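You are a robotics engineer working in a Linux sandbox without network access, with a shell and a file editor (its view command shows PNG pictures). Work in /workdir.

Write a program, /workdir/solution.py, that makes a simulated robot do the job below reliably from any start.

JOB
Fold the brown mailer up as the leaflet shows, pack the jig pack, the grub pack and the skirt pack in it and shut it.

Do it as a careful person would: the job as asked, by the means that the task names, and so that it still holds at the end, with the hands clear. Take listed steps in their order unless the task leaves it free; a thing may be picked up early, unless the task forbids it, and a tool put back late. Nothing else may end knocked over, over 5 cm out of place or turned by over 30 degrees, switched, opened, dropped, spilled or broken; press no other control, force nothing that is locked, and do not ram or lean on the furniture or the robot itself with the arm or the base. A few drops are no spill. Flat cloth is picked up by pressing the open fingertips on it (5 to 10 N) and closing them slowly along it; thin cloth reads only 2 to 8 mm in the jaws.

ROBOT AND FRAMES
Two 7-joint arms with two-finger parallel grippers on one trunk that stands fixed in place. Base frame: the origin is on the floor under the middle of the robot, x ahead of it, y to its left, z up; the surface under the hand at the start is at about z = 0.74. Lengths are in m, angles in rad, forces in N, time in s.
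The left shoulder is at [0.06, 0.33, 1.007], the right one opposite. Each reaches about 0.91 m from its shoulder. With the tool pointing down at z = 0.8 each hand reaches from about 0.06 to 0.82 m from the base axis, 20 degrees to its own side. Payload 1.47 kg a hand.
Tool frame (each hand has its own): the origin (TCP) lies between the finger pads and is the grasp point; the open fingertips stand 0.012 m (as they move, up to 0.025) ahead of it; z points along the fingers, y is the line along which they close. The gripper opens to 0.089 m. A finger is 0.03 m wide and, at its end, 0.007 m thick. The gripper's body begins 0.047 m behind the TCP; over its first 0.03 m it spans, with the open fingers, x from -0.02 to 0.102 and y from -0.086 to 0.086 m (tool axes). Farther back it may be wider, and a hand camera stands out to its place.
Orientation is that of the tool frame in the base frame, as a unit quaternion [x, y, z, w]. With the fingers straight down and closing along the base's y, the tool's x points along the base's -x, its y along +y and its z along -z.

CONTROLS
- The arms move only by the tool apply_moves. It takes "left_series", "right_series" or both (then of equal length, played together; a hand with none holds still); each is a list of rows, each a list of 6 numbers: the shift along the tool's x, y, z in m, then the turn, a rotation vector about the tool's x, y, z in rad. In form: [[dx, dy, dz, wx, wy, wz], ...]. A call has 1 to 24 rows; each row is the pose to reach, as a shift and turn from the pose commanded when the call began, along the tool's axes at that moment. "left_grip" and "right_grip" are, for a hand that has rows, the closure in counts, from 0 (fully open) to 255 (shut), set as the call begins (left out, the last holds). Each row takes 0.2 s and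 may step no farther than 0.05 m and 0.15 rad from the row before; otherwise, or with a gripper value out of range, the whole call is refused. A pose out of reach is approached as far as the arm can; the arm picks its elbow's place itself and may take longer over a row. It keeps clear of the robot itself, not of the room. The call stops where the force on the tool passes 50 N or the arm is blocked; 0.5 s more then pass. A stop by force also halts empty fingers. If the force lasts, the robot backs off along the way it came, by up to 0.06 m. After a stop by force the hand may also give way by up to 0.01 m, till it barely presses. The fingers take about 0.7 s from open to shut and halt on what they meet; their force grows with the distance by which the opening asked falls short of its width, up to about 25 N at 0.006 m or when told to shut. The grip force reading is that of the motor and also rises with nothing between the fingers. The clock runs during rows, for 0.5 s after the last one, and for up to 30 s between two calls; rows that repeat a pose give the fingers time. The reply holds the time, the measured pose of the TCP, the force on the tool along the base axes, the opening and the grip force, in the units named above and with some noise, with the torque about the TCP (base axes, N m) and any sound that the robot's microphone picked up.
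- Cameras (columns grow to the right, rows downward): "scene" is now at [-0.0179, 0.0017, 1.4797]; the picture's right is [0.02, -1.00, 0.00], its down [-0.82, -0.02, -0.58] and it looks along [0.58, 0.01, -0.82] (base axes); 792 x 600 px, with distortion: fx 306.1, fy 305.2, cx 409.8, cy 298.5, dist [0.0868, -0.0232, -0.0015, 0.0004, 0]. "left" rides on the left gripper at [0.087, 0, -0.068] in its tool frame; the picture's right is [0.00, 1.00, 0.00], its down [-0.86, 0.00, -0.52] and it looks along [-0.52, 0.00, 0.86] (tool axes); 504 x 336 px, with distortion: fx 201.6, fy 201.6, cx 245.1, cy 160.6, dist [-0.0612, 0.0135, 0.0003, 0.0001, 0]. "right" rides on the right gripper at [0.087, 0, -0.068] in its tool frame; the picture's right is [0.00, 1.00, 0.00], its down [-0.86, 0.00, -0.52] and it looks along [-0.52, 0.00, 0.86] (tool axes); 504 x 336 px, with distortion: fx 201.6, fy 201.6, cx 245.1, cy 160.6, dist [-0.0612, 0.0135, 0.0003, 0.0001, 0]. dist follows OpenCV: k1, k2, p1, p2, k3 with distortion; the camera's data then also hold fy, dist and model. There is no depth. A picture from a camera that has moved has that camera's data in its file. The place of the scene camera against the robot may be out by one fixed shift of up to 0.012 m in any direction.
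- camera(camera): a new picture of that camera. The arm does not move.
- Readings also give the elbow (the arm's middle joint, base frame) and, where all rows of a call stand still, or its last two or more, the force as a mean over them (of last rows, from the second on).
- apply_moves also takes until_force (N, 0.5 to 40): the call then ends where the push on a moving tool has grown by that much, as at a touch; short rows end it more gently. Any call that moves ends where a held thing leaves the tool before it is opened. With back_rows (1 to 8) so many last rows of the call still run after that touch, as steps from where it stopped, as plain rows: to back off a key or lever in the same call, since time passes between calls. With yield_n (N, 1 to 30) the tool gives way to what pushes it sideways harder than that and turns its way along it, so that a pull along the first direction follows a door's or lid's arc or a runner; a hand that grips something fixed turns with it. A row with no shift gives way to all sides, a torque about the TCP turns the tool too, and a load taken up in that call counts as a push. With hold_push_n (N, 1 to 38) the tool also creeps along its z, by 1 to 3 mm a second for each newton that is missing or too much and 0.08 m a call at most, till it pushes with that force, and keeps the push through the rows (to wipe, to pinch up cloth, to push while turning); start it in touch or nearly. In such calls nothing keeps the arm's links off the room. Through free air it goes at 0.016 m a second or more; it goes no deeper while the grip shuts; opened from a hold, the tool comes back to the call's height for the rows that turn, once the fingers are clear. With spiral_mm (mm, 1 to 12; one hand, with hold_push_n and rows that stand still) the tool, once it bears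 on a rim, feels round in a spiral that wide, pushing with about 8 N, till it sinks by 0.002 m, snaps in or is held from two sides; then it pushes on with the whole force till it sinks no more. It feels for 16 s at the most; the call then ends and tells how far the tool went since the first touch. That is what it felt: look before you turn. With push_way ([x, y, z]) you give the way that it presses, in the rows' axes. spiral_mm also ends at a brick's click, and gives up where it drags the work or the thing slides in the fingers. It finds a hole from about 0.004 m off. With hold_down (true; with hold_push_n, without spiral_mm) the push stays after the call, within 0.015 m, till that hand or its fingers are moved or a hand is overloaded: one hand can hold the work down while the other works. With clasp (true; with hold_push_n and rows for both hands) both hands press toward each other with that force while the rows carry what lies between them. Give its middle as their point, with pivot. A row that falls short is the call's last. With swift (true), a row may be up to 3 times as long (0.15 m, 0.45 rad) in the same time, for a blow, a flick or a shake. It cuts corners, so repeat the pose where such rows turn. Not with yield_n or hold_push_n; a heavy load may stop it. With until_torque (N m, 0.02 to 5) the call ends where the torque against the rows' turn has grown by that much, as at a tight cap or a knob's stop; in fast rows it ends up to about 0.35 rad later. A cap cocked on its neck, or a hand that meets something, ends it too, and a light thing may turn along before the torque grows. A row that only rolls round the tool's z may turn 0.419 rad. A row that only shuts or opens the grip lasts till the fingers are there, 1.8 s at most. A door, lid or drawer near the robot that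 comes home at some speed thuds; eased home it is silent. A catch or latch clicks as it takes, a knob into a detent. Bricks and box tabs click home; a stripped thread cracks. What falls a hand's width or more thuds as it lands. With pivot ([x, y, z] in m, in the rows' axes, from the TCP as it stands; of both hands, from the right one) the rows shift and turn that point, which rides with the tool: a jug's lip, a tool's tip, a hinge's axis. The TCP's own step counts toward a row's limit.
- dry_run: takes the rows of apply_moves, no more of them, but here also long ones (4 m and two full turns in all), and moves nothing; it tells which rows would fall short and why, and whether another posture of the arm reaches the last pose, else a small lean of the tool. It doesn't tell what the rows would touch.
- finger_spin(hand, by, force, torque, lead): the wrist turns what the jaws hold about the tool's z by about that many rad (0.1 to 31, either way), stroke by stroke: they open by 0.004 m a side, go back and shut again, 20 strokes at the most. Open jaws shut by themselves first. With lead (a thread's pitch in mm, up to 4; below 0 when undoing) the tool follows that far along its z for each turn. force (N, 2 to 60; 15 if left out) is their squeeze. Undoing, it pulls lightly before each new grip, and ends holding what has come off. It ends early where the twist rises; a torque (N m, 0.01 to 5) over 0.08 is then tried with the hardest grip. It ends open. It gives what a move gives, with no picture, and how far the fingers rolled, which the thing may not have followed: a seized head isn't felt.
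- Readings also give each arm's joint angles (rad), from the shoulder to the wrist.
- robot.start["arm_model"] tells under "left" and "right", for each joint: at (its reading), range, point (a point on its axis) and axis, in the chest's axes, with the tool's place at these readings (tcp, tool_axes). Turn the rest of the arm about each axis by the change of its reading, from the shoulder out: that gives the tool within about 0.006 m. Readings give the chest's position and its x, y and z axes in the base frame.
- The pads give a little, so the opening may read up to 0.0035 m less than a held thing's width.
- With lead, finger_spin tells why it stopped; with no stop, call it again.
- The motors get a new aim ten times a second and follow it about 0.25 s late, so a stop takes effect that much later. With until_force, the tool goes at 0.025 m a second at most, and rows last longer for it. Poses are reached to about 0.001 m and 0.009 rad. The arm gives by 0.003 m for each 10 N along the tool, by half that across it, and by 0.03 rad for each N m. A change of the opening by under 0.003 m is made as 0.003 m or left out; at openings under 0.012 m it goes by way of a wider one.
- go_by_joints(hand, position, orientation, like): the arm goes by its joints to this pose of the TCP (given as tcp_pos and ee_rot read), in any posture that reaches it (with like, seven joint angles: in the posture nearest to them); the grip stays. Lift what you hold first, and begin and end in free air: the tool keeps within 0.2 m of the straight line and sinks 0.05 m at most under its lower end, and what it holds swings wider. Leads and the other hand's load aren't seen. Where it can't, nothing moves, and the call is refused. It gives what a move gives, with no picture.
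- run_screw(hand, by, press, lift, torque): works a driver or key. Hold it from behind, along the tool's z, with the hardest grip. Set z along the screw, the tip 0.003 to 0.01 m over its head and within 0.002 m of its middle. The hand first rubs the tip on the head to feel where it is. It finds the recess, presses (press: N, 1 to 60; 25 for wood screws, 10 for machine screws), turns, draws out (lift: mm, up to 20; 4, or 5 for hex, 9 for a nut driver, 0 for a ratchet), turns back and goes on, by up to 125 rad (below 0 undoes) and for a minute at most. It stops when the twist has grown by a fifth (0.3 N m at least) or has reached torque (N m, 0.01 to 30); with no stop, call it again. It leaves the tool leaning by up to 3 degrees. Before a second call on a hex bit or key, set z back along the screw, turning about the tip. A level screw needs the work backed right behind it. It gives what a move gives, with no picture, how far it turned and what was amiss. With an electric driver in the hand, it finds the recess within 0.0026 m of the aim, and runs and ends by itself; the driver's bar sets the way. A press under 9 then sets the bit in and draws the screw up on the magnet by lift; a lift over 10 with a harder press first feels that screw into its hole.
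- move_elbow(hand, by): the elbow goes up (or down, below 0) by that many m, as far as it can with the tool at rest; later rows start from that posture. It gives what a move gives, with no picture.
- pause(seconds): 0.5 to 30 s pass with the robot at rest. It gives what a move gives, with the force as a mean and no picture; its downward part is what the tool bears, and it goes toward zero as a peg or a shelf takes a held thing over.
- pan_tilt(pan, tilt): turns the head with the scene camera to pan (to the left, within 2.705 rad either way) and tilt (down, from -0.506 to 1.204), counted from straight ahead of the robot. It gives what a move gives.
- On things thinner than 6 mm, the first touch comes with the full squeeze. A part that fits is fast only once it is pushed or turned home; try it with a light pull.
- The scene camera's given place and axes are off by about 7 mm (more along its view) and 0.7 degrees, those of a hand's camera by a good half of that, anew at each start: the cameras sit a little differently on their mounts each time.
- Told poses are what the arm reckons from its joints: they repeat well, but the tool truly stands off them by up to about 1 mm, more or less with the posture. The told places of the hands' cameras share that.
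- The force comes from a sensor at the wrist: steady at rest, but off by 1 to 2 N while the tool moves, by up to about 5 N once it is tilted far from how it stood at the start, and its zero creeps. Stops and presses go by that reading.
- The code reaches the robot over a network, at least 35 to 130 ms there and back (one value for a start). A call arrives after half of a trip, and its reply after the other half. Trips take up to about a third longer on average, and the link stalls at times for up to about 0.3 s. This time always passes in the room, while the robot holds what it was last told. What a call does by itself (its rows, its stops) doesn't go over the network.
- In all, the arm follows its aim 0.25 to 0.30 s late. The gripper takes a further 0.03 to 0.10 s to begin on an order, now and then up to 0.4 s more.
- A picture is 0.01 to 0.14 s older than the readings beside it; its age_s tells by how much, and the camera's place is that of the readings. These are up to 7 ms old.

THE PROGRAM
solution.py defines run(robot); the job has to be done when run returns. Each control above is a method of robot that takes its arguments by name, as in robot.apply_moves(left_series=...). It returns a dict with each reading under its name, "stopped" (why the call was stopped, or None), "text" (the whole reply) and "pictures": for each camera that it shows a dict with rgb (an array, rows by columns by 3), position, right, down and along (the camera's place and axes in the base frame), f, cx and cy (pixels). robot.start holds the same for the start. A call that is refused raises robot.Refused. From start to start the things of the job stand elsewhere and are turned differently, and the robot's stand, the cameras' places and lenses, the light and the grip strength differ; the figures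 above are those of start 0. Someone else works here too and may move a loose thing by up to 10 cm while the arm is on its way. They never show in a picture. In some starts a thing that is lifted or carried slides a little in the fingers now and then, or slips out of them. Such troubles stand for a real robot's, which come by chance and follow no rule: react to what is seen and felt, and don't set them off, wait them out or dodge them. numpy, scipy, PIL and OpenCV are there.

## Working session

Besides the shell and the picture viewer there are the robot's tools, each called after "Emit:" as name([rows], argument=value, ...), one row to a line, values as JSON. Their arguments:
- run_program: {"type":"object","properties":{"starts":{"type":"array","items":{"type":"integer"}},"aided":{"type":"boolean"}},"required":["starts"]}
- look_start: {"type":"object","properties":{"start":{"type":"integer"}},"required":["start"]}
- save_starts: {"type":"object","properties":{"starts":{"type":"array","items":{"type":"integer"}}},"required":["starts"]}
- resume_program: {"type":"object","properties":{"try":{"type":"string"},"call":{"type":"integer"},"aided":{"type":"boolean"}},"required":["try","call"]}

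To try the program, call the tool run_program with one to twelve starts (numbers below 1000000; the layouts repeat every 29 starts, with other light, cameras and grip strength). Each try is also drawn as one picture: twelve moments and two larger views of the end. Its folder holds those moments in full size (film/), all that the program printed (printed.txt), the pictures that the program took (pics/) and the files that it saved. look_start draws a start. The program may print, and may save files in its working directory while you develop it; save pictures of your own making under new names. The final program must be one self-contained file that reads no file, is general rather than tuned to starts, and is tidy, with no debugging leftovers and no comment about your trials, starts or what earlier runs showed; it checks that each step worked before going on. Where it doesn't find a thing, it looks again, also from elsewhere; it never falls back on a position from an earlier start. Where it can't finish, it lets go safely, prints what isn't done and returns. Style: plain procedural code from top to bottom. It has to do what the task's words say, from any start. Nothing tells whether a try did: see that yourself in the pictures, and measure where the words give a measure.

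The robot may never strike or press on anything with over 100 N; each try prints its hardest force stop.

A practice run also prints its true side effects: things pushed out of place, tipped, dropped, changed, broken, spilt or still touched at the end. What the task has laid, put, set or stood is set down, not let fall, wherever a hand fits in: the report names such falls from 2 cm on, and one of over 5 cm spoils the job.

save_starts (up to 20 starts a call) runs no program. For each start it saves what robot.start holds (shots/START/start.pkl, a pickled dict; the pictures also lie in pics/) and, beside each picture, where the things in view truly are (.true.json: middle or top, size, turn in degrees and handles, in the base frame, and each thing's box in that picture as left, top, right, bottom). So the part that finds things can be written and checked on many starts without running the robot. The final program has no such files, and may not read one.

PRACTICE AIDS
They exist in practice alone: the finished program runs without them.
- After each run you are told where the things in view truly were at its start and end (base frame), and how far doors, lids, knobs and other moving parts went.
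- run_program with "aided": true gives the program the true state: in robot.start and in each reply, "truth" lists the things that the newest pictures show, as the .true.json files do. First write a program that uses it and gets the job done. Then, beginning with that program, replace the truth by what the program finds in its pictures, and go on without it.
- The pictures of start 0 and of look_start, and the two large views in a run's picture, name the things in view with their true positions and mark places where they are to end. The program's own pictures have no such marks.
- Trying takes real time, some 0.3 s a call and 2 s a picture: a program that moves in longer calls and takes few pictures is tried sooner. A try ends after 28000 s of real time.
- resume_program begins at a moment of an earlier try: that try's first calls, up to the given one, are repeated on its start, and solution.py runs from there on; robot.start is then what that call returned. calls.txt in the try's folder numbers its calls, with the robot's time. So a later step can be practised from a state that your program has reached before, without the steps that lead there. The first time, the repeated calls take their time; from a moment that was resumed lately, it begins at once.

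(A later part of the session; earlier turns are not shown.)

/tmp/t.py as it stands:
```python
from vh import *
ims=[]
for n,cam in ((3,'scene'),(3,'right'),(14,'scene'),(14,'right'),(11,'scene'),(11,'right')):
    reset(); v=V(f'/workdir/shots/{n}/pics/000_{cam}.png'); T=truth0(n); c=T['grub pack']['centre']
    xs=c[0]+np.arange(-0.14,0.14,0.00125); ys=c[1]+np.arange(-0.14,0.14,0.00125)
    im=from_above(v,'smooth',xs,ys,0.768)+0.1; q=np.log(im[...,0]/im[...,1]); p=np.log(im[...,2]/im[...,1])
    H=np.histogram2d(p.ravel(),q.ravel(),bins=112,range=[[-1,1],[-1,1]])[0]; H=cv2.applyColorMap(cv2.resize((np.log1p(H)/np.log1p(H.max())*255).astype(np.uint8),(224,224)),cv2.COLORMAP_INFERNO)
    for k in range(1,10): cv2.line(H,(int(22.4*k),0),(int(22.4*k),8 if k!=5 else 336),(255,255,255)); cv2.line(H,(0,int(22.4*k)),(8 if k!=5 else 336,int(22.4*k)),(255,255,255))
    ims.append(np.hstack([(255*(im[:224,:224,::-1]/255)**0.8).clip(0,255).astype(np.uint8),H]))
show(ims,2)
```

```bash
cd /workdir; cat dev/stages.py
```

```text
DOWN = (0, 0, -1)
FRONT_HINGE = np.array([-0.0665, 0, 0.0015])
BACK_HINGE = np.array([0.0665, 0, 0.0015])


def lookout(s, heading=None):
    heading = heading or 73 * s
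    x = np.array([cos(heading), sin(heading), 0])
    return np.array([0.48 - 0.06 * (heading > 90), 0.17 + 0.22 * s, W['table'] + 0.32]), frame(-UP - 0.2 * x, x)


def stand_back():
    paths = {}
    for s in HAND:
        rise = max(0, W['table'] + 0.25 - W['aim'][s][0][2])
        paths[s] = [shifted(W['aim'][s], rise * UP), lookout(s)]
    move_both(paths, widths={s: 0.088 for s in HAND if s == 1 or not W['carrying']})
    for s in HAND:
        swing(s, lookout(s))


def back_off():
    """Loosen the fingers, unless they carry a pack, and draw each low hand back along them."""
    for s in HAND:
        p, R = measured(s)
        if p[2] < W['table'] + 0.28:
            loosen = 0.0015 < opening(s) < 0.05 and not (s == -1 and W['carrying'])
            move(s, (p, R), rest=2, width=opening(s) + 0.015 if loosen else None)
            W['aim'][s] = measured(s)
            shift(s, -0.07 * R[:, 2], step=0.02)


def inspect(doubtful=()):
    stand_back()
    try:
        look(doubtful)
    except Setback:
        for s in HAND:
            swing(s, lookout(s, 135))
        look([name for name in PANELS if name not in W['fixed']])
        stand_back()


def survey():
    """Find the flat blank and the table's edge, and gauge the cameras' mounts on the blank."""
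    for heading in (135, 110, 150):
        for s in HAND:
            swing(s, lookout(s, heading))
        views = snapshots(('left', 'right'))
        for s in HAND:
            swing(s, lookout(s))
        views += snapshots()
        W['mounts'] = {name: np.zeros(6) for name in W['mounts']}
        W['box'], _, miss = fit(views, search_blank(views), {}, {}, tuple(W['mounts']), (14, 12, 8, 5, 3, 3, 3))
        W['edge'] = table_edge([view for view in views if view['name'] != 'scene'])
        seen()
        if W['edge'] and np.median(np.abs(miss)) < 0.5 and all(well_seen([view], W['box'], {}, fit([view], W['box'], {}, {}, (), (3,))[2]) for view in views):
            return
    raise Setback('the blank or the edge of the table was not found')


def bear_down(hands, push, zero):
    """Lower these hands until each presses on the table with this force."""
    for _ in range(8):
        missing = {s: push * UP - (force(s) - zero[s]) for s in hands}
        note('hold', *[force(s) - zero[s] for s in hands])
        if all(m[2] < 0.2 * push for m in missing.values()):
            return
        paths = {}
        for s, m in missing.items():
            inward = unit(np.array([0.06, 0.33 * s, 0]) - W['aim'][s][0] * [1, 1, 0])
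            ahead = m[2] * (0.0002 * inward - 0.00065 * UP) - 0.0003 * m * [1, 1, 0]
            paths[s] = [shifted(W['aim'][s], ahead * min(1, 0.007 / np.linalg.norm(ahead)))]
        move_both(paths, step=0.004, rest=2)
    raise Setback('the mailer could not be pressed down')


def touching(s, u, v, z, x):
    """Pose in which the shut fingers just touch the flat card."""
    pose = at(s, (u, v, 0.003), z, x)
    return shifted(pose, UP * (0.015 * abs(pose[1][2, 0]) + 0.006 * abs(pose[1][2, 1])))


def press_on(poses, push, height=0.16):
    move_both({s: [shifted(p, height * UP)] for s, p in poses.items()}, widths={s: 0 for s in poses})
    check_unmoved()
    move_both({s: [shifted(p, 0.03 * UP), shifted(p, 0.004 * UP)] for s, p in poses.items()}, rest=2)
    zero = {s: force(s) for s in poses}
    move_both({s: [p, shifted(p, -0.0004 * push * UP)] for s, p in poses.items()}, step=0.003, rest=2)
    bear_down(poses, push, zero)


def hold(s, u, v, z, x, push=14.0):
    W['held'] = touching(s, u, v, z, x)
    press_on({s: W['held']}, push)


def let_go(s, rise=0.16):
    pose = W['held']
    move(s, pose, shifted(pose, 0.004 * UP), step=0.01)
    move(s, shifted(pose, rise * UP))


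def from_shoulder(s, p):
    return np.hypot(p[0] - 0.06, p[1] - 0.33 * s)


def leading(s, goal):
    """1 if this side of the blank has to go toward the front to reach the goal, else -1."""
    start = W['box']
    before, ahead = spot(s, (0, 0.175, 0)), way(s, (1, 0, 0))
    W['box'] = goal
    travel = (spot(s, (0, 0.175, 0)) - before) @ (ahead + way(s, (1, 0, 0)))
    W['box'] = start
    return 1 if travel < 0 else -1


def slide_to(goal):
    """Push the flat blank with a fingertip in a corner between side flap and ear on either side."""
    def fingertip(s, clear=0.0):
        p = np.array([ends[s] * (0.068 + clear), 0.177 + clear, 0])
        tilt = np.interp(from_shoulder(s, spot(s, p)), [0.2, 0.32, 0.6, 0.74], [-20, 0, 0, 26])
        pose = at(s, p, (sin(tilt), 0, -cos(tilt)), (1, 0, 0), corner=-0.015 * ends[s])
        return shifted(pose, UP * 0.03 * max(0, -ends[s] * sin(tilt)))

    start = W['box'].copy()
    ends = {s: leading(s, goal) for s in HAND}
    press_on({s: fingertip(s, 0.009) for s in ends}, 1.5, 0.1)
    sink = {s: (measured(s)[0] - fingertip(s, 0.009)[0] + 0.0008) * UP for s in ends}
    note('touch', sink)
    move_both({s: [shifted(fingertip(s, 0.009), sink[s])] for s in ends})
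    paths = {s: [] for s in ends}
    for k in np.linspace(0, 1, 9):
        W['box'] = start + k * (goal - start)
        for s in ends:
            paths[s].append(shifted(fingertip(s), sink[s]))
    move_both(paths, step=0.012, rest=2)
    note('slid', force(1), force(-1), ends)
    move_both({s: [shifted(fingertip(s, 0.004), 0.004 * UP), shifted(fingertip(s, 0.004), 0.14 * UP)] for s in ends})


def bring_to_edge():
    goal = np.array([W['edge'] + np.interp(W['edge'], [0.25, 0.39], [0.109, 0.101]), 0.19, 0])
    for _ in range(6):
        if np.all(np.abs(W['box'] - goal) < [0.006, 0.02, 4]):
            return
        direct = all(leading(s, goal) == 1 for s in HAND)
        slide_to(goal if direct else goal + (0.06, 0, 0))
        inspect()
    raise Setback('the blank could not be slid to the table edge')


def overbend(s, push, hinge, zero, corner=0.015, goal=145):
    extra = 0.0
    for _ in range(6):
        p = tip_in_box(s, corner=corner)
        angle = np.degrees(np.arctan2(p[2] - 0.0033, (p[0] - hinge) * np.sign(hinge)))
        felt = np.linalg.norm(force(s) - zero)
        note('overbend', round(angle, 1), force(s) - zero)
        if angle > goal - 2 or felt > 12:
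            break
        extra += min(0.005, 0.0012 * (goal - angle))
        move(s, shifted(push(138), -extra * UP), step=0.003, rest=2)
    wait(4)
    note('held')


def front_wall(s=-1):
    def push(a, r=0.060):
        lean = np.interp(a, [45, 90, 135], [np.interp(W['box'][0], [0.355, 0.4], [26, 38]), 25, 3])
        radial, out = np.array([-cos(a), 0, sin(a)]), np.array([-sin(a), 0, -cos(a)])
        back = np.array([-sin(lean), 0, cos(lean)])
        p = 0.0735 * radial - np.interp(a, [0, 25], [0.024, 0.0735 - r]) * back if a < 90 - lean else r * radial
        return at(s, FRONT_HINGE + p + 0.0015 * out + (0, 0.07, 0), -back + (0, -0.12, 0), (1, 0, 0), corner=0.015)

    bring_to_edge()
    hold(-s, 0.016, 0.0, (0, -0.5, -0.87), (1, 0, 0), 15)
    before = at(s, (-0.149, 0.07, -0.02), (0.1, -0.12, -1), (1, 0, 0), corner=0.015)
    move(s, shifted(before, 0.15 * UP), width=0)
    move(s, before, shifted(push(0), way(s, (-0.003, 0, -0.003))), step=0.03, rest=2)
    zero = force(s)
    move(s, shifted(push(12), way(s, (-0.001, 0, 0))), push(25), step=0.008, rest=2)
    note('front 25', force(s) - zero)
    move(s, *[push(a) for a in range(34, 139, 8)], rest=2)
    overbend(s, push, -0.0665, zero)
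    move(s, *[push(a) for a in range(138, 70, -16)], shifted(push(70), 0.1 * UP))
    note('front wall')
    let_go(-s)


def tipped(s, pose, point, axis, angle):
    """A pose turned about a line that is given in the mailer's frame."""
    about, step = spot(s, np.array(point)), turn(way(s, axis), angle)
    return about + step @ (pose[0] - about), step @ pose[1]


def grip_front(s):
    upright = at(s, (-0.0665, 0.04, 0.044), (0, -sin(38), -cos(38)), (0, -1, 0))
    pose = tipped(s, upright, FRONT_HINGE, (0, -s, 0), np.clip(94 - W['folds']['front'], 0, 12))
    move(s, shifted(pose, 0.14 * UP), width=0.05)
    check_unmoved()
    move(s, shifted(pose, 0.05 * UP), pose, rest=2)
    zero = force(s)
    move(s, pose, width=0, rest=3)
    note('gripped', force(s) - zero, opening(s))
    check_grip(s)
    move(s, upright, rest=2)
    bear_down([s], 3.0, {s: zero})


def check_grip(s):
    if not 0.0013 < opening(s) < 0.008:
        raise Setback('the front wall is not between the fingers')


def release_front(s):
    shift(s, 0.0015 * UP)
    shift(s, 0, width=0.05, rest=2)
    shift(s, 0.14 * UP)


def work_place(y, yaw=0):
    return np.array([np.clip(0.46, W['edge'] + 0.104, W['edge'] + 0.184), y, yaw])


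def carry_to(s, goal):
    """Take the mailer by its front wall, draw it to the goal and keep hold of it there."""
    grip_front(s)
    p, R = W['aim'][s]
    start, centre, path = W['box'], spot(s, np.zeros(3)), []
    for k in np.linspace(0, 1, 7):
        W['box'], step = start + k * (goal - start), turn(UP, k * (goal[2] - start[2]))
        path.append((spot(s, 0.004 * UP) + step @ (p - centre), step @ R))
    move(s, *path, shifted(path[-1], -0.004 * UP), step=0.02)
    note('carried', force(s), opening(s))
    check_grip(s)
    W['folds']['front'] = 90
    look()
    if np.any(np.abs(W['box'] - goal) > (0.012, 0.02, 4)):
        raise Setback('the mailer has slipped in the fingers')


def rolled(s, angle, foot):
    """Pose in which the hand on the front wall tips the mailer onto its own side, about a line foot from the middle."""
    return tipped(s, W['aim'][s], (0, foot, 0), (-s, 0, 0), angle)


def behind(a, r, v, gap):
    return BACK_HINGE + turn((0, -1, 0), a) @ (r, v, -gap)


def hook(s, a, out=0.0):
    """Shut fingers under the side edge of the tuck flap, with the back wall raised by a."""
    z = unit((np.interp(a, [15, 60, 105], [-0.05, 0.05, -0.1]), -0.82, -0.57))
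    p = behind(a, 0.236, 0.0925 + out, np.interp(a, [20, 70], [0.0, 0.007])) + 0.025 * z
    p[2] = max(p[2], 0.028)
    return at(s, p, z, (0, -1, 0), corner=np.interp(a, [20, 80], [0.015, 0.0]))


def raise_back(s=1):
    """Tip the blank, get a finger under the tuck flap and lift the back wall for the first time."""
    carry_to(-s, work_place(0.17, 20))
    level = W['aim'][-s]
    move(s, shifted(hook(s, 5, 0.04), 0.14 * UP), width=0)
    move(s, hook(s, 5, 0.04))
    move(-s, rolled(-s, 12, 0.26), step=0.012, rest=2)
    note('tilted', force(-s))
    move(s, hook(s, 5), hook(s, 11), rest=2)
    move(-s, level, step=0.008, rest=2)
    note('level', force(s), force(-s))
    release_front(-s)
    hold(-s, 0.0, 0.05, (0.15, -0.5, -0.85), (0, 1, 0), 15)
    note('holding', force(s))
    move(s, *[hook(s, a) for a in np.linspace(20, 95, 11)], step=0.025, rest=4)
    note('back up', force(s), force(-s))
    move(s, *[hook(s, a) for a in range(87, 20, -9)], hook(s, 24, 0.06))
    note('back released')
    let_go(-s)


def crease_back(s=1):
    def press(a, r=0.06):
        z = (np.interp(a, [105, 135], [-0.5, -0.05]), np.interp(a, [110, 130], [-0.6, -0.2]), -1)
        return at(s, behind(a, r, 0.065, 0.007), z, (0, -1, 0))

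    if np.any(np.abs(W['box'] - work_place(0.17, 18)) > (0.025, 0.03, 8)):
        carry_to(-s, work_place(0.17, 20))
        release_front(-s)
        inspect()
    start = W['folds']['back'] - 9
    hold(-s, 0.0, 0.235, (0, -0.4, -0.92), (0, 1, 0))
    move(s, shifted(hook(s, start, 0.1), 0.06 * UP), width=0)
    move(s, hook(s, start, 0.06), hook(s, start), rest=2)
    zero = force(s)
    move(s, *[hook(s, a) for a in np.linspace(start, 105, 9)])
    note('back 105', force(s) - zero)
    move(s, press(110, 0.23), press(112, 0.15), press(117, 0.12), press(123, 0.09), press(129), press(135), press(138), step=0.02, rest=2)
    overbend(s, press, 0.0665, zero, 0.0)
    move(s, press(135), press(120), press(105), *[shifted(press(105), way(s, by)) for by in ((0.06, 0.02, 0), (0.08, 0.16, 0.05))], step=0.02)
    note('back wall')
    let_go(-s)


def ears(s, peak=162):
    z, x = (0, -0.8, -0.6), (1, 0, 0)

    def finger(end, a, clear=0.0):
        """Fingertip against the outside of the ear at this end, when that is folded in by a."""
        along, normal = np.array([-end * sin(a), cos(a), 0]), np.array([end * cos(a), sin(a), 0])
        corner = (0.069 * end, 0.105, 0.024) + 0.046 * along + (0.0015 + 0.005 * sin(a) + clear) * normal
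        return at(s, corner + (0.015 * end * np.clip(cos(a) * 3, -1, 1), 0, 0), z, x)

    carry_to(-s, work_place(0.22 - 0.03 * s))
    out = way(s, (0, 0.06, 0.02))
    move(s, shifted(finger(1, 0, 0.02), out + way(s, (0, 0.03, 0.1))), width=0)
    for end in (1, -1):
        start = finger(end, 0, 0.02)
        move(s, shifted(start, out), start, *[finger(end, a) for a in np.linspace(0, peak, 12)], rest=8)
        note('ear in', force(s))
        move(s, *[finger(end, a) for a in (145, 125, 105, 85, 65)], shifted(finger(end, 65), out + way(s, (0, 0.02, 0))))
        note('ear')
    release_front(-s)


def pad(s, v, h, lean, tilt, width, finger):
    """Tip of the outer (1) or inner (-1) finger at v, h; leaning outward and tilted to the front."""
    x = np.array([cos(tilt), 0, sin(tilt)])
    z = np.array([sin(tilt) * cos(lean), -sin(lean), -cos(tilt) * cos(lean)])
    return at(s, (-0.003 - 0.016 * sin(lean), v, h), z, x, width, (0, finger, 0))


def side_up(s):
    def raising(a):
        lean, tilt = np.interp(a, [30, 90], [42, 8]), np.interp(a, [20, 70], [0, 28])
        v, h = 0.108 + 0.151 * cos(a) + 0.0015 * sin(a), 0.151 * sin(a)
        reach = np.interp(a, [12, 30], [0.022, 0.016])
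        return pad(s, v - reach * sin(lean), max(h - reach * cos(lean), 0.009), lean, tilt, 0.06, 1)

    first = shifted(raising(8), way(s, (0, 0.075, 0)))
    move(s, shifted(first, 0.12 * UP), width=0.06)
    level = W['aim'][-s]
    move(-s, rolled(-s, 7, 0.1095 if HAND[-s] + ' wall' in W['fixed'] else 0.26), step=0.01)
    note('rolled', force(-s))
    move(s, shifted(raising(8), way(s, (0, 0.03, 0.06))), shifted(raising(8), way(s, (0, 0.03, 0))), raising(8), raising(14), rest=2)
    note('under', force(s))
    move(-s, level, step=0.005, rest=2)
    note('level', force(s), force(-s))
    move(s, *[raising(a) for a in np.linspace(14, 90, 11)], rest=2)
    note('wall up', force(s))
    move(s, *[raising(a) for a in (80, 70, 60, 50)], shifted(raising(50), way(s, (0, 0.02, 0.04))))
    note('wall free', force(s))


def steady_lid(s):
    """Let go of the front wall and push the back wall upright by the top of the tuck flap."""
    def finger(u, v, h):
        return at(s, (u, v, h), (0.35, 0, -0.94), (1, 0, 0))

    release_front(s)
    move(s, finger(0.0, 0.19, 0.26), finger(0.18, 0.18, 0.25), finger(0.18, 0.05, 0.24), width=0)
    move(s, finger(0.083, 0.05, 0.243), step=0.02, rest=2)


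def astride(s, h):
    """Fingers on either side of the rolled side wall, tilted so that the camera clears the lid."""
    return at(s, (-0.003, 0.1045, h), (sin(26), 0, -cos(26)), (1, 0, 0))


def side_roll(s):
    def inner(v, h, lean, width=0.07):
        return pad(s, v, h, lean, 26 + lean / 8, width, -1)

    def raising(a):
        return inner(0.108 + 0.12 * cos(a) + 0.012 * sin(a), 0.12 * sin(a) - 0.012 * cos(a), np.interp(a, [40, 90], [55, 45]))

    def rolling(top, lean, r=0.035):
        a = top + np.interp(top, [0, 20], [0, 15])
        v = 0.108 - 0.007 * sin(top) - r * sin(a) + 0.0015 * cos(a) + 0.004 * max(0, cos(a))
        return inner(v, 0.0745 + 0.007 * cos(top) + r * cos(a) + 0.005 * sin(a), lean)

    def nn(*a): note(*a, force(s), err(s), opening(s))

    move(s, shifted(raising(36), way(s, (0, 0.035, 0.06))), width=0.07)
    move(s, shifted(raising(36), way(s, (0, 0.035, 0))), *[raising(a) for a in np.linspace(36, 90, 7)], rest=2)
    nn('wall up')
    move(s, rolling(0, 45), rolling(20, 58), rolling(40, 50), rolling(56, 42), rolling(75, 30), rolling(90, 22), step=0.008, rest=2)
    nn('over')
    for a, lean, r in ((30, 12, 0.036), (45, 4, 0.038), (60, 0, 0.042), (68, 0, 0.054)):
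        v, h = 0.101 - (r + 0.007) * cos(a) - 0.0015 * sin(a), 0.0745 - r * sin(a) + 0.005 * cos(a)
        w = (0.1105 - v) / cos(lean) + 0.002
        move(s, inner(v, h, lean, w), width=w, step=0.006, rest=2)
        nn('down', a)
    move(s, astride(s, 0.025), width=0, step=0.004, rest=3)
    nn('squeeze')
    for rise in (0.004, 0.008, 0.0, 0.008, 0.0, 0.008):
        if opening(s) < 0.012:
            break
        move(s, astride(s, 0.025 + rise), step=0.002, rest=3)
        nn('rise')
    move(s, astride(s, 0.028), step=0.004)
    move(s, astride(s, 0.028), width=0.015, rest=2)
    nn('eased')
    steady_lid(-s)
    nn('steadied')
    W['heard'] = ''
    move(s, astride(s, 0.028), width=0.0105, rest=3)
    nn('closed')
    for h in np.arange(0.018, -0.006, -0.004):
        move(s, astride(s, h), step=0.004, rest=2)
        nn('press')
        if 'click' in W['heard'] or force(s)[2] > 30:
            break
    move(s, astride(s, 0.025), step=0.004, rest=2)
    nn('unloaded')
    move(s, astride(s, 0.025), width=0.03, rest=2)
    nn('opened')
    move_both({s: [shifted(astride(s, 0.13), way(s, (-0.04, 0, 0)))], -s: [shifted(W['aim'][-s], way(-s, (0.03, 0, 0.07)))]})
    note('side')


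def side_wall(s):
    carry_to(-s, work_place(0.2 - 0.05 * s))
    if W['folds'][HAND[s] + ' wall'] < 28:
        side_up(s)
    side_roll(s)


LID_HINGE = np.array([0.0665, 0, 0.074])


def on_lid(lid):
    """Axes of the lid when shut by this angle: away from its inner face, sideways, along it."""
    return turn((0, -1, 0), lid) @ np.diag([-1.0, 1, 1])


def both(pose_of):
    return {s: pose_of(s) for s in HAND}


def fold_wings(peak=96):
    def pinch(s, w, back=0.0):
        out = np.array([-sin(w), cos(w), 0])
        z = -sin(30) * out - cos(30) * UP
        return at(s, LID_HINGE + (0, 0.097, 0.089) + 0.037 * out - back * z, z, -out)

    move_both(both(lambda s: [pinch(s, 0, 0.14)]), widths={1: 0.06, -1: 0.06})
    check_unmoved()
    move_both(both(lambda s: [pinch(s, 0, 0.04), pinch(s, 0)]), rest=1)
    move_both(both(lambda s: [pinch(s, 0)]), rest=4, widths={1: 0, -1: 0})
    note('wings gripped', opening(1), opening(-1), force(1), force(-1))
    move_both(both(lambda s: [pinch(s, w) for w in np.linspace(0, peak, 15)]), rest=5)
    note('wings in', force(1), force(-1))
    move_both(both(lambda s: [pinch(s, w) for w in np.linspace(peak, 52, 7)]))
    move_both(both(lambda s: [pinch(s, 52)]), rest=2, widths={1: 0.03, -1: 0.03})
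    move_both(both(lambda s: [pinch(s, 52, 0.06), shifted(pinch(s, 52, 0.1), way(s, (0, 0.06, 0)))]))
    note('wings')


def fold_flap(s=1, peak=122):
    def pinch(a, back=0.0, sink=0.0):
        along = on_lid(a)[:, 2]
        z = -sin(38) * along - (0, cos(38), 0)
        return at(s, LID_HINGE + (0, 0.066, 0.130 - sink) + 0.04 * along - back * z, z, -along)

    move(s, pinch(0, 0.08), width=0.07)
    check_unmoved()
    move(s, pinch(0), rest=1)
    move(s, pinch(0), width=0, rest=4)
    note('flap gripped', opening(s), force(s))
    move(s, *[pinch(a, 0, 0.005) for a in np.linspace(0, peak, 15)], rest=5)
    note('flap in', force(s))
    move(s, *[pinch(a, 0, 0.002) for a in np.linspace(peak, 65, 7)], pinch(60))
    move(s, pinch(60), width=0.03, rest=2)
    move(s, pinch(60, 0.08), shifted(pinch(60, 0.1), 0.05 * UP))
    note('flap')


def squeeze_flap(s=1):
    """Roll the flap down with one finger and squeeze it to the lid with the other behind that."""
    def front(a, width, r=0.045):
        inward, side, along = on_lid(a).T
        return at(s, LID_HINGE + (0, 0, 0.130) + r * along - 0.0015 * inward, DOWN, (0, -1, 0), width, (-1, 0, 0))

    move(s, shifted(front(50, 0.06), 0.06 * UP), width=0.06)
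    check_unmoved()
    move(s, *[front(a, 0.06) for a in range(50, 131, 10)], step=0.01, rest=2)
    note('flap down', force(s))
    for a in (145, 160, 172):
        width = 0.045 * sin(a) + 0.004
        move(s, front(a, width), width=width, step=0.005, rest=2)
        note('flap squeezed', a, force(s), opening(s))
    move(s, front(180, 0.003, 0.04), width=0.003, rest=12)
    note('flap flat', force(s), opening(s))
    move(s, front(140, 0.04, 0.04), width=0.04, step=0.01, rest=2)
    move(s, front(110, 0.06), front(90, 0.06), shifted(front(90, 0.06), 0.05 * UP), width=0.06, step=0.015)
    note('flap free')


def wings_in(goal=58):
    def finger(s, lid, gap=0.0, sink=0.0):
        out, side, along = on_lid(lid).T
        z = -cos(25) * side - sin(25) * along
        return at(s, LID_HINGE + (0.092 - sink) * along + 0.007 * out + (0.1015 + gap) * side, z, -out)

    move_both(both(lambda s: [shifted(finger(s, 0, 0.09), 0.05 * UP), finger(s, 0, 0.05)]), widths={1: 0, -1: 0}, rest=2)
    check_unmoved()
    zero = both(force)
    gap = -0.003
    move_both(both(lambda s: [finger(s, 0, gap)]), step=0.008, rest=2)
    for _ in range(5):
        push = np.mean([(force(s) - zero[s]) @ way(s, (0, 1, 0)) for s in zero])
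        note('clasp', gap, force(1) - zero[1], force(-1) - zero[-1])
        if push > 10:
            break
        gap -= 0.00025 * (13 - push)
        move_both(both(lambda s: [finger(s, 0, gap)]), rest=2)
    for lids in ((0, 5, 10, 15, 20), (26, 32, 38), np.linspace(44, goal, 4)):
        move_both(both(lambda s: [finger(s, lid, gap, 0.003) for lid in lids]), step=0.008, rest=2)
        note('lid', lids[-1], force(1) - zero[1], force(-1) - zero[-1])
    move_both(both(lambda s: [finger(s, goal - 8, gap), finger(s, goal - 16, gap), finger(s, goal - 16, 0.01), finger(s, goal - 16, 0.06)]), step=0.01)
    note('wings inside')


def tuck_in(s=1):
    def guide(lid, flap, clear=0.0):
        inward, side, along = on_lid(lid + flap).T
        p = LID_HINGE + 0.13 * on_lid(lid)[:, 2] + np.interp(lid, [55, 76], [0.046, 0.016]) * along - (0.0015 + clear) * inward + 0.02 * side
        return at(s, p, (np.interp(lid + flap, [90, 135, 180], [-0.15, 0.2, 0.5]), -0.5, -0.87), (1, 0, 0), corner=0.015)

    def presser(lid, clear=0.0):
        inward, side, along = on_lid(lid).T
        p = LID_HINGE + 0.05 * along - (0.001 + clear) * inward + 0.008 * side
        return at(-s, p, (np.interp(lid, [40, 90], [-0.2, 0.0]), -0.45, -0.89), (1, 0, 0), corner=-0.015)

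    move_both({s: [shifted(guide(38, 55, 0.05), 0.03 * UP + way(s, (0, 0.08, 0))), guide(38, 55, 0.04)],
               -s: [shifted(presser(38, 0.03), 0.05 * UP + way(-s, (0, 0.08, 0))), presser(38, 0.03)]})
    check_unmoved()
    for part in (((38, 55), (42, 68), (46, 82)), ((49, 96), (51, 108), (53, 118)), ((58, 118), (62, 116)), ((66, 112), (71, 107)), ((76, 102),)):
        move_both({s: [guide(lid, flap) for lid, flap in part], -s: [presser(lid) for lid, flap in part]}, step=0.008, rest=2)
        note('tuck', part[-1], force(s), force(-s))
    move(s, shifted(guide(76, 102), way(s, (-0.03, 0, 0.008))), shifted(guide(76, 102), way(s, (-0.05, 0.1, 0.08))))
    note('guide away')
    for lid in (82, 88, 92, 95, 98):
        move(-s, presser(lid), step=0.006, rest=2)
        note('shut', lid, force(-s))
    move(-s, presser(88), presser(80), shifted(presser(80), 0.12 * UP), step=0.02)
    note('shut')


def gripping(R, middle):
    """Tool pose for a pack with this middle and these axes (x along it, z down)."""
    tool = frame(R @ (-0.12, 0, 1), R[:, 0])
    return middle + R @ (0.008, 0, 0.001) - tip_length(0.046) * tool[:, 2], tool


def over_slot(v):
    """Poses on the way to a place on the mailer's floor, v left of its middle: beside, before, above and at it."""
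    lean = 16 * np.sign(v)
    R = frame(way(1, (0, sin(lean), -cos(lean))), way(1, (-1, 0, 0)))
    down = gripping(R, spot(1, (0.008, v, 0.012 + 0.023 * abs(sin(lean)))))
    above = shifted(down, -0.11 * R[:, 2])
    return gripping(R, spot(1, (-0.03, -0.27, 0.15))), shifted(above, way(1, (-0.03, 0, 0.03))), above, down


def seek_pack(name):
    found = find_pack(W['views'], name)
    for x, y in ((0.42, -0.2), (0.55, -0.2), (0.42, 0.0), (0.42, 0.17)):
        if found is None:
            move(-1, (np.array([x, y, W['table'] + 0.32]), frame(DOWN, (-1, 1, 0))))
            found = find_pack(snapshots(('scene', 'right')), name)
    if found is None:
        raise Setback(f'the {name} pack was not found')
    return found


def pick_pack(name, s=-1):
    middle, yaw = seek_pack(name)
    for _ in range(4):
        bearing = np.degrees(np.arctan2(middle[1] + 0.33, middle[0] - 0.06))
        heading = bearing - 20 + (yaw - bearing + 20) % 180
        pose = gripping(frame(DOWN, (cos(heading), sin(heading), 0)), middle)
        hover = shifted(pose, 0.14 * UP)
        if np.linalg.norm(hover[0] - W['aim'][s][0]) < 0.02 and np.linalg.norm(rotvec(hover[1].T @ W['aim'][s][1])) < 0.2:
            break
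        swing(s, hover, 0.4 * (from_shoulder(s, middle) > 0.5))
        W['views'] = snapshots(('right',))
        middle, yaw = seek_pack(name)
        note('pack seen', middle, round(yaw, 1))
    else:
        raise Setback(f'the {name} pack does not stay in one place')
    move(s, hover, shifted(pose, 0.03 * UP), pose, rest=1, width=0.066)
    move(s, pose, width=0.04, rest=3)
    note('pack gripped', opening(s), force(s))
    W['carrying'] = pose
    check_pack()
    move(s, shifted(pose, 0.04 * UP), hover, step=0.03)


def check_pack(s=-1):
    if not 0.043 < opening(s) < 0.05:
        W['carrying'] = None
        raise Setback('no pack is between the fingers')


def put_pack(name, v, s=-1):
    """Pick a pack up across its width and lay it on the floor of the mailer, v left of the middle."""
    if not W['carrying']:
        pick_pack(name)
    beside, before, above, down = over_slot(v)
    move(s, beside, before, step=0.04)
    note('pack over', opening(s), force(s))
    check_pack()
    check_unmoved()
    near = shifted(down, 0.18 * (above[0] - down[0]))
    move(s, above, near, down, step=0.015, rest=2)
    note('pack down', opening(s), force(s))
    move(s, down, width=0.051, rest=2)
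    W['carrying'] = None
    move(s, near, above, before, step=0.025)
    W['packs'][name] = find_pack(snapshots(('right',)), name)
    note('pack', W['packs'][name])
    move(s, beside)


def stowed(name):
    """Whether the pack lies flat on the mailer's floor, clear of where the wings and the tuck flap come down."""
    if not W['packs'].get(name):
        return False
    middle, yaw = W['packs'][name]
    u, v, _ = in_box(middle)
    along, across = abs(cos(yaw - W['box'][2])), abs(sin(yaw - W['box'][2]))
    return u - 0.0475 * along - 0.023 * across > -0.052 and u < 0.03 and abs(v) + 0.0475 * across + 0.023 * along < 0.093


def shut_lid():
    if W['folds']['lid'] < 30:
        wings_in()
        W['folds'].update({'lid': 40, 'left wing': 88, 'right wing': 88})
        inspect(['lid'])
    tuck_in()


def persist(what, step, outcome, done=None):
    """Repeat a step until a look confirms it; outcome gives folds as (angle expected, least that will do)."""
    for _ in range(4):
        try:
            step()
            W['folds'].update({name: angles[0] for name, angles in outcome.items()})
            finished = True
        except (Setback, W['robot'].Refused) as trouble:
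            print(f'Trying again to {what}: {trouble}')
            note('TROUBLE', trouble)
            finished = False
            back_off()
        inspect(list(outcome))
        if (finished or not done) and all(W['folds'][name] > angles[1] for name, angles in outcome.items()) and (not done or done()):
            note('DONE', what)
            return
        note('NOT DONE', what)
    raise Setback(f'could not {what}')


def fold_ears(s):
    persist(f'fold the {HAND[s]} ears in', lambda: ears(s), {HAND[s] + ' front ear': (91, 65), HAND[s] + ' back ear': (87, 65)})


def fold_side(s):
    side = HAND[s]
    persist(f'fold the {side} side wall', lambda: side_wall(s), {side + ' wall': (90, 80), side + ' top': (83, 60), side + ' inner': (97, 75)})
    firm = {'front': 90, 'back': 90, side + ' wall': 90, side + ' top': 83, side + ' inner': 97, side + ' front ear': 90, side + ' back ear': 90}
    W['folds'].update(firm)
    W['fixed'] += [name for name in firm if side in name or s == 1]


def fold_up():
    persist('fold the front wall', front_wall, {'front': (85, 72)})
    persist('raise the back wall', raise_back, {'back': (36, 24)})
    persist('fold the back wall', crease_back, {'back': (84, 70)})
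    fold_ears(1)
    fold_ears(-1)
    fold_side(-1)
    fold_side(1)


def fill():
    for name, v in (('jig', 0.056), ('grub', -0.056), ('skirt', 0)):
        persist(f'pack the {name} pack', lambda: put_pack(name, v), {}, lambda: stowed(name))


def shut():
    persist('fold the wings of the lid', fold_wings, {'left wing': (50, 30), 'right wing': (50, 30)})
    persist('fold the tuck flap', fold_flap, {'flap': (54, 40)})
    persist('crease the tuck flap', squeeze_flap, {'flap': (100, 80)})
    persist('shut the lid', shut_lid, {'lid': (90, 85), 'flap': (98, 80), 'left wing': (89, 80), 'right wing': (89, 80)})
```

```bash
cd /workdir; cat dev/start.py; echo ------; cat dev/real.py; echo ------; cat dev/main.py; echo ------; cat dev/h.py; echo -----; cat /tmp/r.sh
```

```text
def begin(robot):
    W.update(robot=robot, reply=robot.start, arms=robot.start['arm_model'], chest=np.array(robot.start['chest position']), table=0.74,
             heard='', tint={}, mounts={name: np.zeros(6) for name in ('scene', 'left', 'right')},
             folds={name: 0.0 for name in PANELS}, fixed=['floor'], packs={}, carrying=None)
    W['aim'] = both(measured)
------

np.set_printoptions(precision=4,suppress=True,linewidth=220)
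import time
LOG=open('log.txt','w'); T0=time.time()
def say(*a):
    LOG.write(' '.join(str(x) for x in a)+'\n'); LOG.flush()
QUIET={'hold'}
STATE=open('state.txt','w')
def plain(x):
    if isinstance(x,np.ndarray): return ('ARR',x.tolist())
    if isinstance(x,dict): return {k:plain(v) for k,v in x.items()}
    if isinstance(x,(list,tuple)): return type(x)(plain(v) for v in x)
    return x.item() if isinstance(x,np.generic) else x
def arrays(x):
    if isinstance(x,tuple) and len(x)==2 and isinstance(x[0],str) and x[0]=='ARR': return np.array(x[1])
    if isinstance(x,dict): return {k:arrays(v) for k,v in x.items()}
    if isinstance(x,(list,tuple)): return type(x)(arrays(v) for v in x)
    return x
def resume(robot):
    W.update(arrays(RESUME[1])); W.update(robot=Count(robot),arms=MODEL,reply=robot.start); W['robot'].n=RESUME[0]; note('resumed')
LAST={}
def short(n): return ''.join(w[0] for w in n.split()).upper() if n not in('lid',) else 'lid'
def truth(): return {x['name'].replace('brown mailer ',''):x for x in W['reply'].get('truth',[])}
def note(tag,*a):
    if tag in QUIET: return
    ch=[]
    for n,x in truth().items():
        if 'now' in x and abs(x['now']-LAST.get(n,0))>0.9: ch.append('%s=%.0f'%(short(n),x['now'])); LAST[n]=x['now']
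        if n=='brown mailer' or n.endswith('pack'):
            pose=(round(x['centre'][0],3),round(x['centre'][1],3),round(x['centre'][2],3),round(x['yaw']+90,1),x['tilt'])
            if pose!=LAST.get(n): ch.append(n[:4]+str(pose)); LAST[n]=pose
    STATE.write('%d %r\n'%(W['robot'].n,plain({k:v for k,v in W.items() if k not in('robot','reply','arms')}))); STATE.flush()
    for h in('left','right'):
        e=np.round(W['reply'].get(h+'_elbow',LAST.get(h,np.zeros(3))),2)
        if np.abs(e-LAST.get(h,0)).max()>0.06: ch.append('elbow%s%s'%(h[0].upper(),e)); LAST[h]=e
    extra=[(k,v) for k,v in W['reply'].items() if 'sound' in k]
    say('%5.1f'%W['reply']['time_s'],'#%d'%W['robot'].n,tag,*[np.round(x,1) if isinstance(x,np.ndarray) and np.abs(x).max()>0.3 else x for x in a],' '.join(ch),*extra)
def sync():
    b=truth()['brown mailer']; W['box']=np.array([b['centre'][0],b['centre'][1],b['yaw']+90])
class Count:
    def __init__(s,r): s.r=r; s.n=0; s.start=r.start; s.Refused=r.Refused; s.keys=set()
    def __getattr__(s,k):
        def f(**kw):
            s.n+=1; r=getattr(s.r,k)(**kw)
            for key,v in r.items():
                if key.split('_',1)[-1] not in('tcp_pos','ee_rot','ft_force','ft_torque','width','grasp_force','joint angles','elbow','mean force') and key not in('taken','text','pictures','truth','stopped','time_s','chest position','chest axes','head pan, tilt') and 'joints allow' not in key and 'held thing left' not in str(v) and k!='dry_run': say('   NOTE #%d'%s.n,key,':',str(v)[:200])
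            return r
        return f
def begin(robot,fresh=True):
    W.update(robot=Count(robot),arms=robot.start.get('arm_model') or MODEL,chest=np.array([0,0,1.007]),table=0.74,reply=robot.start)
    if 'left_tcp_pos' not in robot.start: wait(0.5)
    W['aim']={s:measured(s) for s in(1,-1)}
    if fresh:
        for s in(1,-1): swing(s,ready(s))
        W['robot'].camera(camera='scene'); wait(0.5); say(len(truth()),[short(n) for n in truth()])
    sync(); note('begin')
def home():
    move_both({s:[ready(s)] for s in(1,-1)})
    for s in(1,-1): swing(s,ready(s))
    note('home'); sync()
def run(robot):
    try: main(robot)
    except Setback as e: note('SETBACK',e,force(1),force(-1))
    say('real %.0f s'%(time.time()-T0))
MODEL={'left': {'at': [1.32121, -0.36774, -0.78714, 2.13454, -0.26861, 1.2816, -2.49792], 'range': [[-3.05433, 3.05433], [-2.02458, 2.05949], [-3.05433, 3.05433], [-0.05236, 3.15905], [-3.05433, 3.05433], [-1.65806, 3.10669], [-3.05433, 3.05433]], 'point': [[0.06, 0.33, 0.0], [0.06, 0.33, 0.0], [0.034, 0.4321, 0.2734], [0.0786, 0.4077, 0.2867], [0.37, 0.2135, 0.2611], [0.37, 0.2135, 0.2611], [0.4307, 0.1676, 0.1642]], 'axis': [[0.0, 0.0, -1.0], [0.969, 0.247, 0.0], [0.0888, -0.3484, -0.9331], [0.5207, 0.8149, -0.2547], [-0.7652, 0.5778, 0.2841], [0.6025, 0.7981, -0.0001], [-0.0008, 0.0008, 1.0]], 'slides': [False, False, False, False, False, False, False], 'tcp': [0.4308, 0.1675, 0.0144], 'tool_axes': [[-1.0, 0.003, -0.0008], [0.003, 1.0, -0.0008], [0.0008, -0.0008, -1.0]]}, 'right': {'at': [0.64455, -0.18378, -0.39078, 2.09527, -0.07435, 1.21772, -2.85588], 'range': [[-3.05433, 3.05433], [-2.02458, 2.05949], [-3.05433, 3.05433], [-0.05236, 3.15905], [-3.05433, 3.05433], [-1.65806, 3.10669], [-3.05433, 3.05433]], 'point': [[0.06, -0.33, 0.0], [0.06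, -0.33, 0.0], [0.0172, -0.3622, 0.2881], [0.0674, -0.3495, 0.2969], [0.403, -0.257, 0.251], [0.403, -0.257, 0.251], [0.4759, -0.2356, 0.1539]], 'axis': [[0.0, 0.0, 1.0], [-0.6008, 0.7994, 0.0], [-0.1461, -0.1098, 0.9832], [-0.2561, 0.9641, 0.0696], [0.9003, 0.2641, -0.346], [-0.2816, 0.9595, -0.0001], [-0.0001, -0.0002, -1.0]], 'slides': [False, False, False, False, False, False, False], 'tcp': [0.4759, -0.2356, 0.0041], 'tool_axes': [[-1.0, 0.0002, 0.0001], [0.0002, 1.0, -0.0001], [-0.0001, -0.0002, -1.0]]}}
def front_guess():
    c=W['robot'].camera(camera='scene')['pictures']['scene']
    xs=np.arange(0.17,0.5,0.002); best=[]
    for y in np.arange(-0.35,0.6,0.05):
        d=np.c_[xs,0*xs+y,0*xs+0.74]-c['position']; z=d@c['along']; a,b=d@c['right']/z,d@c['down']/z; r2=a*a+b*b; g=1+c['dist'][0]*r2+c['dist'][1]*r2*r2
        px=c['rgb'][(c['cy']+c['fy']*b*g).astype(int),(c['cx']+c['f']*a*g).astype(int)].astype(float)
        k=(px[:,1]>1.15*px[:,0])&(px[:,1]>50); best.append(xs[np.argmax(k)])
    wait(0.5); say('front',np.median(best)); return 0.24+0.05*round((np.median(best)-0.24)/0.05)
def zs(): return {short(n):round(x['centre'][2]-0.7415,3) for n,x in truth().items() if 'now' in x}
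def fresh(robot):
    W.update(robot=Count(robot),arms=robot.start.get('arm_model') or MODEL,chest=np.array([0,0,1.007]),table=0.74,reply=robot.start)
    W['aim']={s:measured(s) for s in(1,-1)}
    for s in(1,-1): swing(s,(np.array([0.40,0.15+0.4*s,1.1]),ready(s)[1]))
    W['front']=front_guess(); sync(); note('begin')
def err(s):
    p,R=measured(s); p0,R0=W['aim'][s]
    return 'err mm %s deg %.1f'%(np.round((p-p0)*1000,1),np.degrees(np.linalg.norm(rotvec(R@R0.T))))
def snap(*cams):
    for c in cams: W['robot'].camera(camera=c)
------
def lookout(s, heading, centre, out=0.22, du=0.02):
    x = np.array([cos(heading), sin(heading), 0])
    return np.array([centre[0]+du, centre[1]+out*s, 1.06]), frame(-UP-0.2*x, x)
def dry(s,*poses):
    p0,R0=W['aim'][s]
    r=W['robot'].dry_run(**{HAND[s]+'_series':[np.r_[R0.T@(p-p0),rotvec(R0.T@R)].tolist() for p,R in poses]})
    return r['text'][:230].replace('\n',' | ')
def main(robot):
    W.update(robot=Count(robot),arms=robot.start['arm_model'],chest=np.array([0,0,1.007]),table=0.74,reply=robot.start)
    W['aim']={s:measured(s) for s in(1,-1)}
    say(robot.start['head pan, tilt'])
    for s in(1,-1): swing(s,lookout(s,73*s,(0.48,0.17)))
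    wait(0.5); snap('scene','left','right'); wait(0.5); sync()
    c=np.clip(W['box'][:2],(0.40,0.08),(0.52,0.25))
    move_both({s:[lookout(s,-25*s,c,0.15,0.08)] for s in(1,-1)},rest=2); snap('left','right')
    move_both({s:[lookout(s,135,c,0.17,-0.03)] for s in(1,-1)},rest=2); snap('left','right')
    if abs(W['box'][0]-0.461)<0.002:
        W['box']=np.array([0.345,0.19,0])
        def low(lean,deep,side=0.12,v=0.07):
            back=np.array([-sin(lean),0,cos(lean)])
            return at(-1,np.array([-0.143,v,0])-deep*back,-back+(0,-side,0),(1,0,0),corner=0.015)
        move(1,ready(1)); move(-1,shifted(low(15,0.02),0.15*UP),width=0)
        for side in (0.12,0.35):
          for lean in (38,32,27,22,17):
            say(side,lean,dry(-1,shifted(low(lean,0.024,side),0.05*UP),low(lean,0.024,side)))
------
import sys,os,pickle,time; sys.path.insert(0,'/workdir/dev')
import sim, numpy as np
np.set_printoptions(precision=4,suppress=True,linewidth=220)
MODEL=pickle.load(open('/workdir/shots/1/start.pkl','rb'))['arm_model']
G={}
for f in ('motion','stages'): exec(compile(open('/workdir/dev/%s.py'%f).read(),f,'exec'),G)
globals().update({k:v for k,v in G.items() if not k.startswith('__')})
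QUIET=set(os.environ.get('Q','hold,table,edge').split(','))
def short(n): return ''.join(w[0] for w in n.split()).upper() if n not in('lid',) else 'lid'
LAST={}
def note(tag,*a):
    if tag in QUIET: return
    r=W['robot']; t=r.truth(); ch=[]
    for x in t:
        if 'now' in x:
            n=x['name'][13:]
            if abs(x['now']-LAST.get(n,0))>0.9: ch.append('%s=%.0f'%(short(n),x['now'])); LAST[n]=x['now']
    for x in t[1:4]:
        pose=(*np.round(np.array(x['centre'])-[*t[0]['centre'][:2],0.74],3).tolist(),round(x['yaw']),round(x['tilt']))
        if abs(pose[1])<0.15 and pose!=LAST.get(x['name']): ch.append(x['name'][:3]+str(pose)); LAST[x['name']]=pose
    b=t[0]; pose=(round(b['centre'][0],3),round(b['centre'][1],3),round(b['yaw']+90,1),b['tilt'])
    if pose!=LAST.get('pose'): ch.append(str(pose)); LAST['pose']=pose
    print('%5.1f'%r.d.time,tag,*[np.round(x,1) if isinstance(x,np.ndarray) and np.abs(x).max()>0.3 else x for x in a],' '.join(ch),'||',r.touched(),*['IK:'+k for k in sorted(BAD)]); BAD.clear()
G['note']=note
BAD=set(); Q={}
def check(h,p,R,jump=False):
    s=1 if h=='left' else -1
    if not jump and s in Q and np.linalg.norm(p-Q[s][1])<0.015 and np.abs(R-Q[s][2]).max()<0.07: return
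    q,e=posture(s,(p,R),None if jump or s not in Q else Q[s][0].copy())
    if jump or s not in Q: q[[4,6]]=(q[[4,6]]+np.pi)%(2*np.pi)-np.pi
    Q[s]=(q,p,R); rg=np.array(MODEL[h]['range']); mg=np.minimum(q-rg[:,0],rg[:,1]-q)
    if e>1e-3: BAD.add('%s reach'%h); del Q[s]
    elif q[3]<0.75: BAD.add('%s far'%h)
    for i in np.where(mg<0.2)[0]: BAD.add('%s j%d%s'%(h,i+1,'!' if mg[i]<0 else ''))
    if abs(q[5])<0.12 : BAD.add('%s j6~0'%h)
def sync():
    b=W['robot'].truth()[0]; W['box']=np.array([b['centre'][0],b['centre'][1],b['yaw']+90])
G['sync']=sync
G['zs']=lambda: {short(n):round(W['robot'].d.geom(n).xpos[2]-0.7415,3) for n in('left lid wing','tuck flap')}
def begin(state=None,box=(0.46,0.19,-90),front=0.27,**kw):
    r=sim.Robot(dict(box=box,board=(0.446,-0.263,-42),front=front),model=MODEL,**kw); r.check=check
    W.update(robot=r,arms=MODEL,chest=np.array([0,0,1.007]),table=0.74)
    if state: r.load(open('/tmp/st_%s.pkl'%state,'rb').read())
    W['reply']=r.reply(); W['aim']={s:r.cmd[HAND[s]] for s in(1,-1)}; sync()
    if not state:
        for s in(1,-1): swing(s,ready(s))
    return r
def keep(state): open('/tmp/st_%s.pkl'%state,'wb').write(W['robot'].save())
def home():
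    move_both({s:[ready(s)] for s in(1,-1)}); note('home'); sync()
def err(s):
    p,R=measured(s); p0,R0=W['aim'][s]
    return 'err mm %s'%(np.round((p-p0)*1000,1))
G['err']=err
def setup(r,ang):
    for n,(a,p) in ang.items():
        i=r.names.index(n); r.d.qpos[r.qa[i]]=np.radians(a); r.peak[i]=p; r.extra[i]=a-(0.55*p-7)
    r.wait(0.5)

def folded(r):
    A={}
    for n in r.names:
        if 'wing' in n or n in('lid','tuck flap'): continue
        A[n]=(90,{'outer':90,'top':85,'inner':118}.get([w for w in n.split() if w in('outer','top','inner')][0] if any(w in n for w in('outer','top','inner')) else 0,150))
    for n,(a,p) in A.items():
        i=r.names.index(n); r.d.qpos[r.qa[i]]=np.radians(a); r.peak[i]=p; r.extra[i]=0.057*p
    for n in('left','right'): r.d.eq_active[r.m.eq(n+' latch').id]=1
    r.wait(0.5); W['reply']=r.reply()
-----
cd /workdir/dev; PYTHONPATH=$PYTHONPATH:. python "${1:-/tmp/t.py}" "${@:2}"
```

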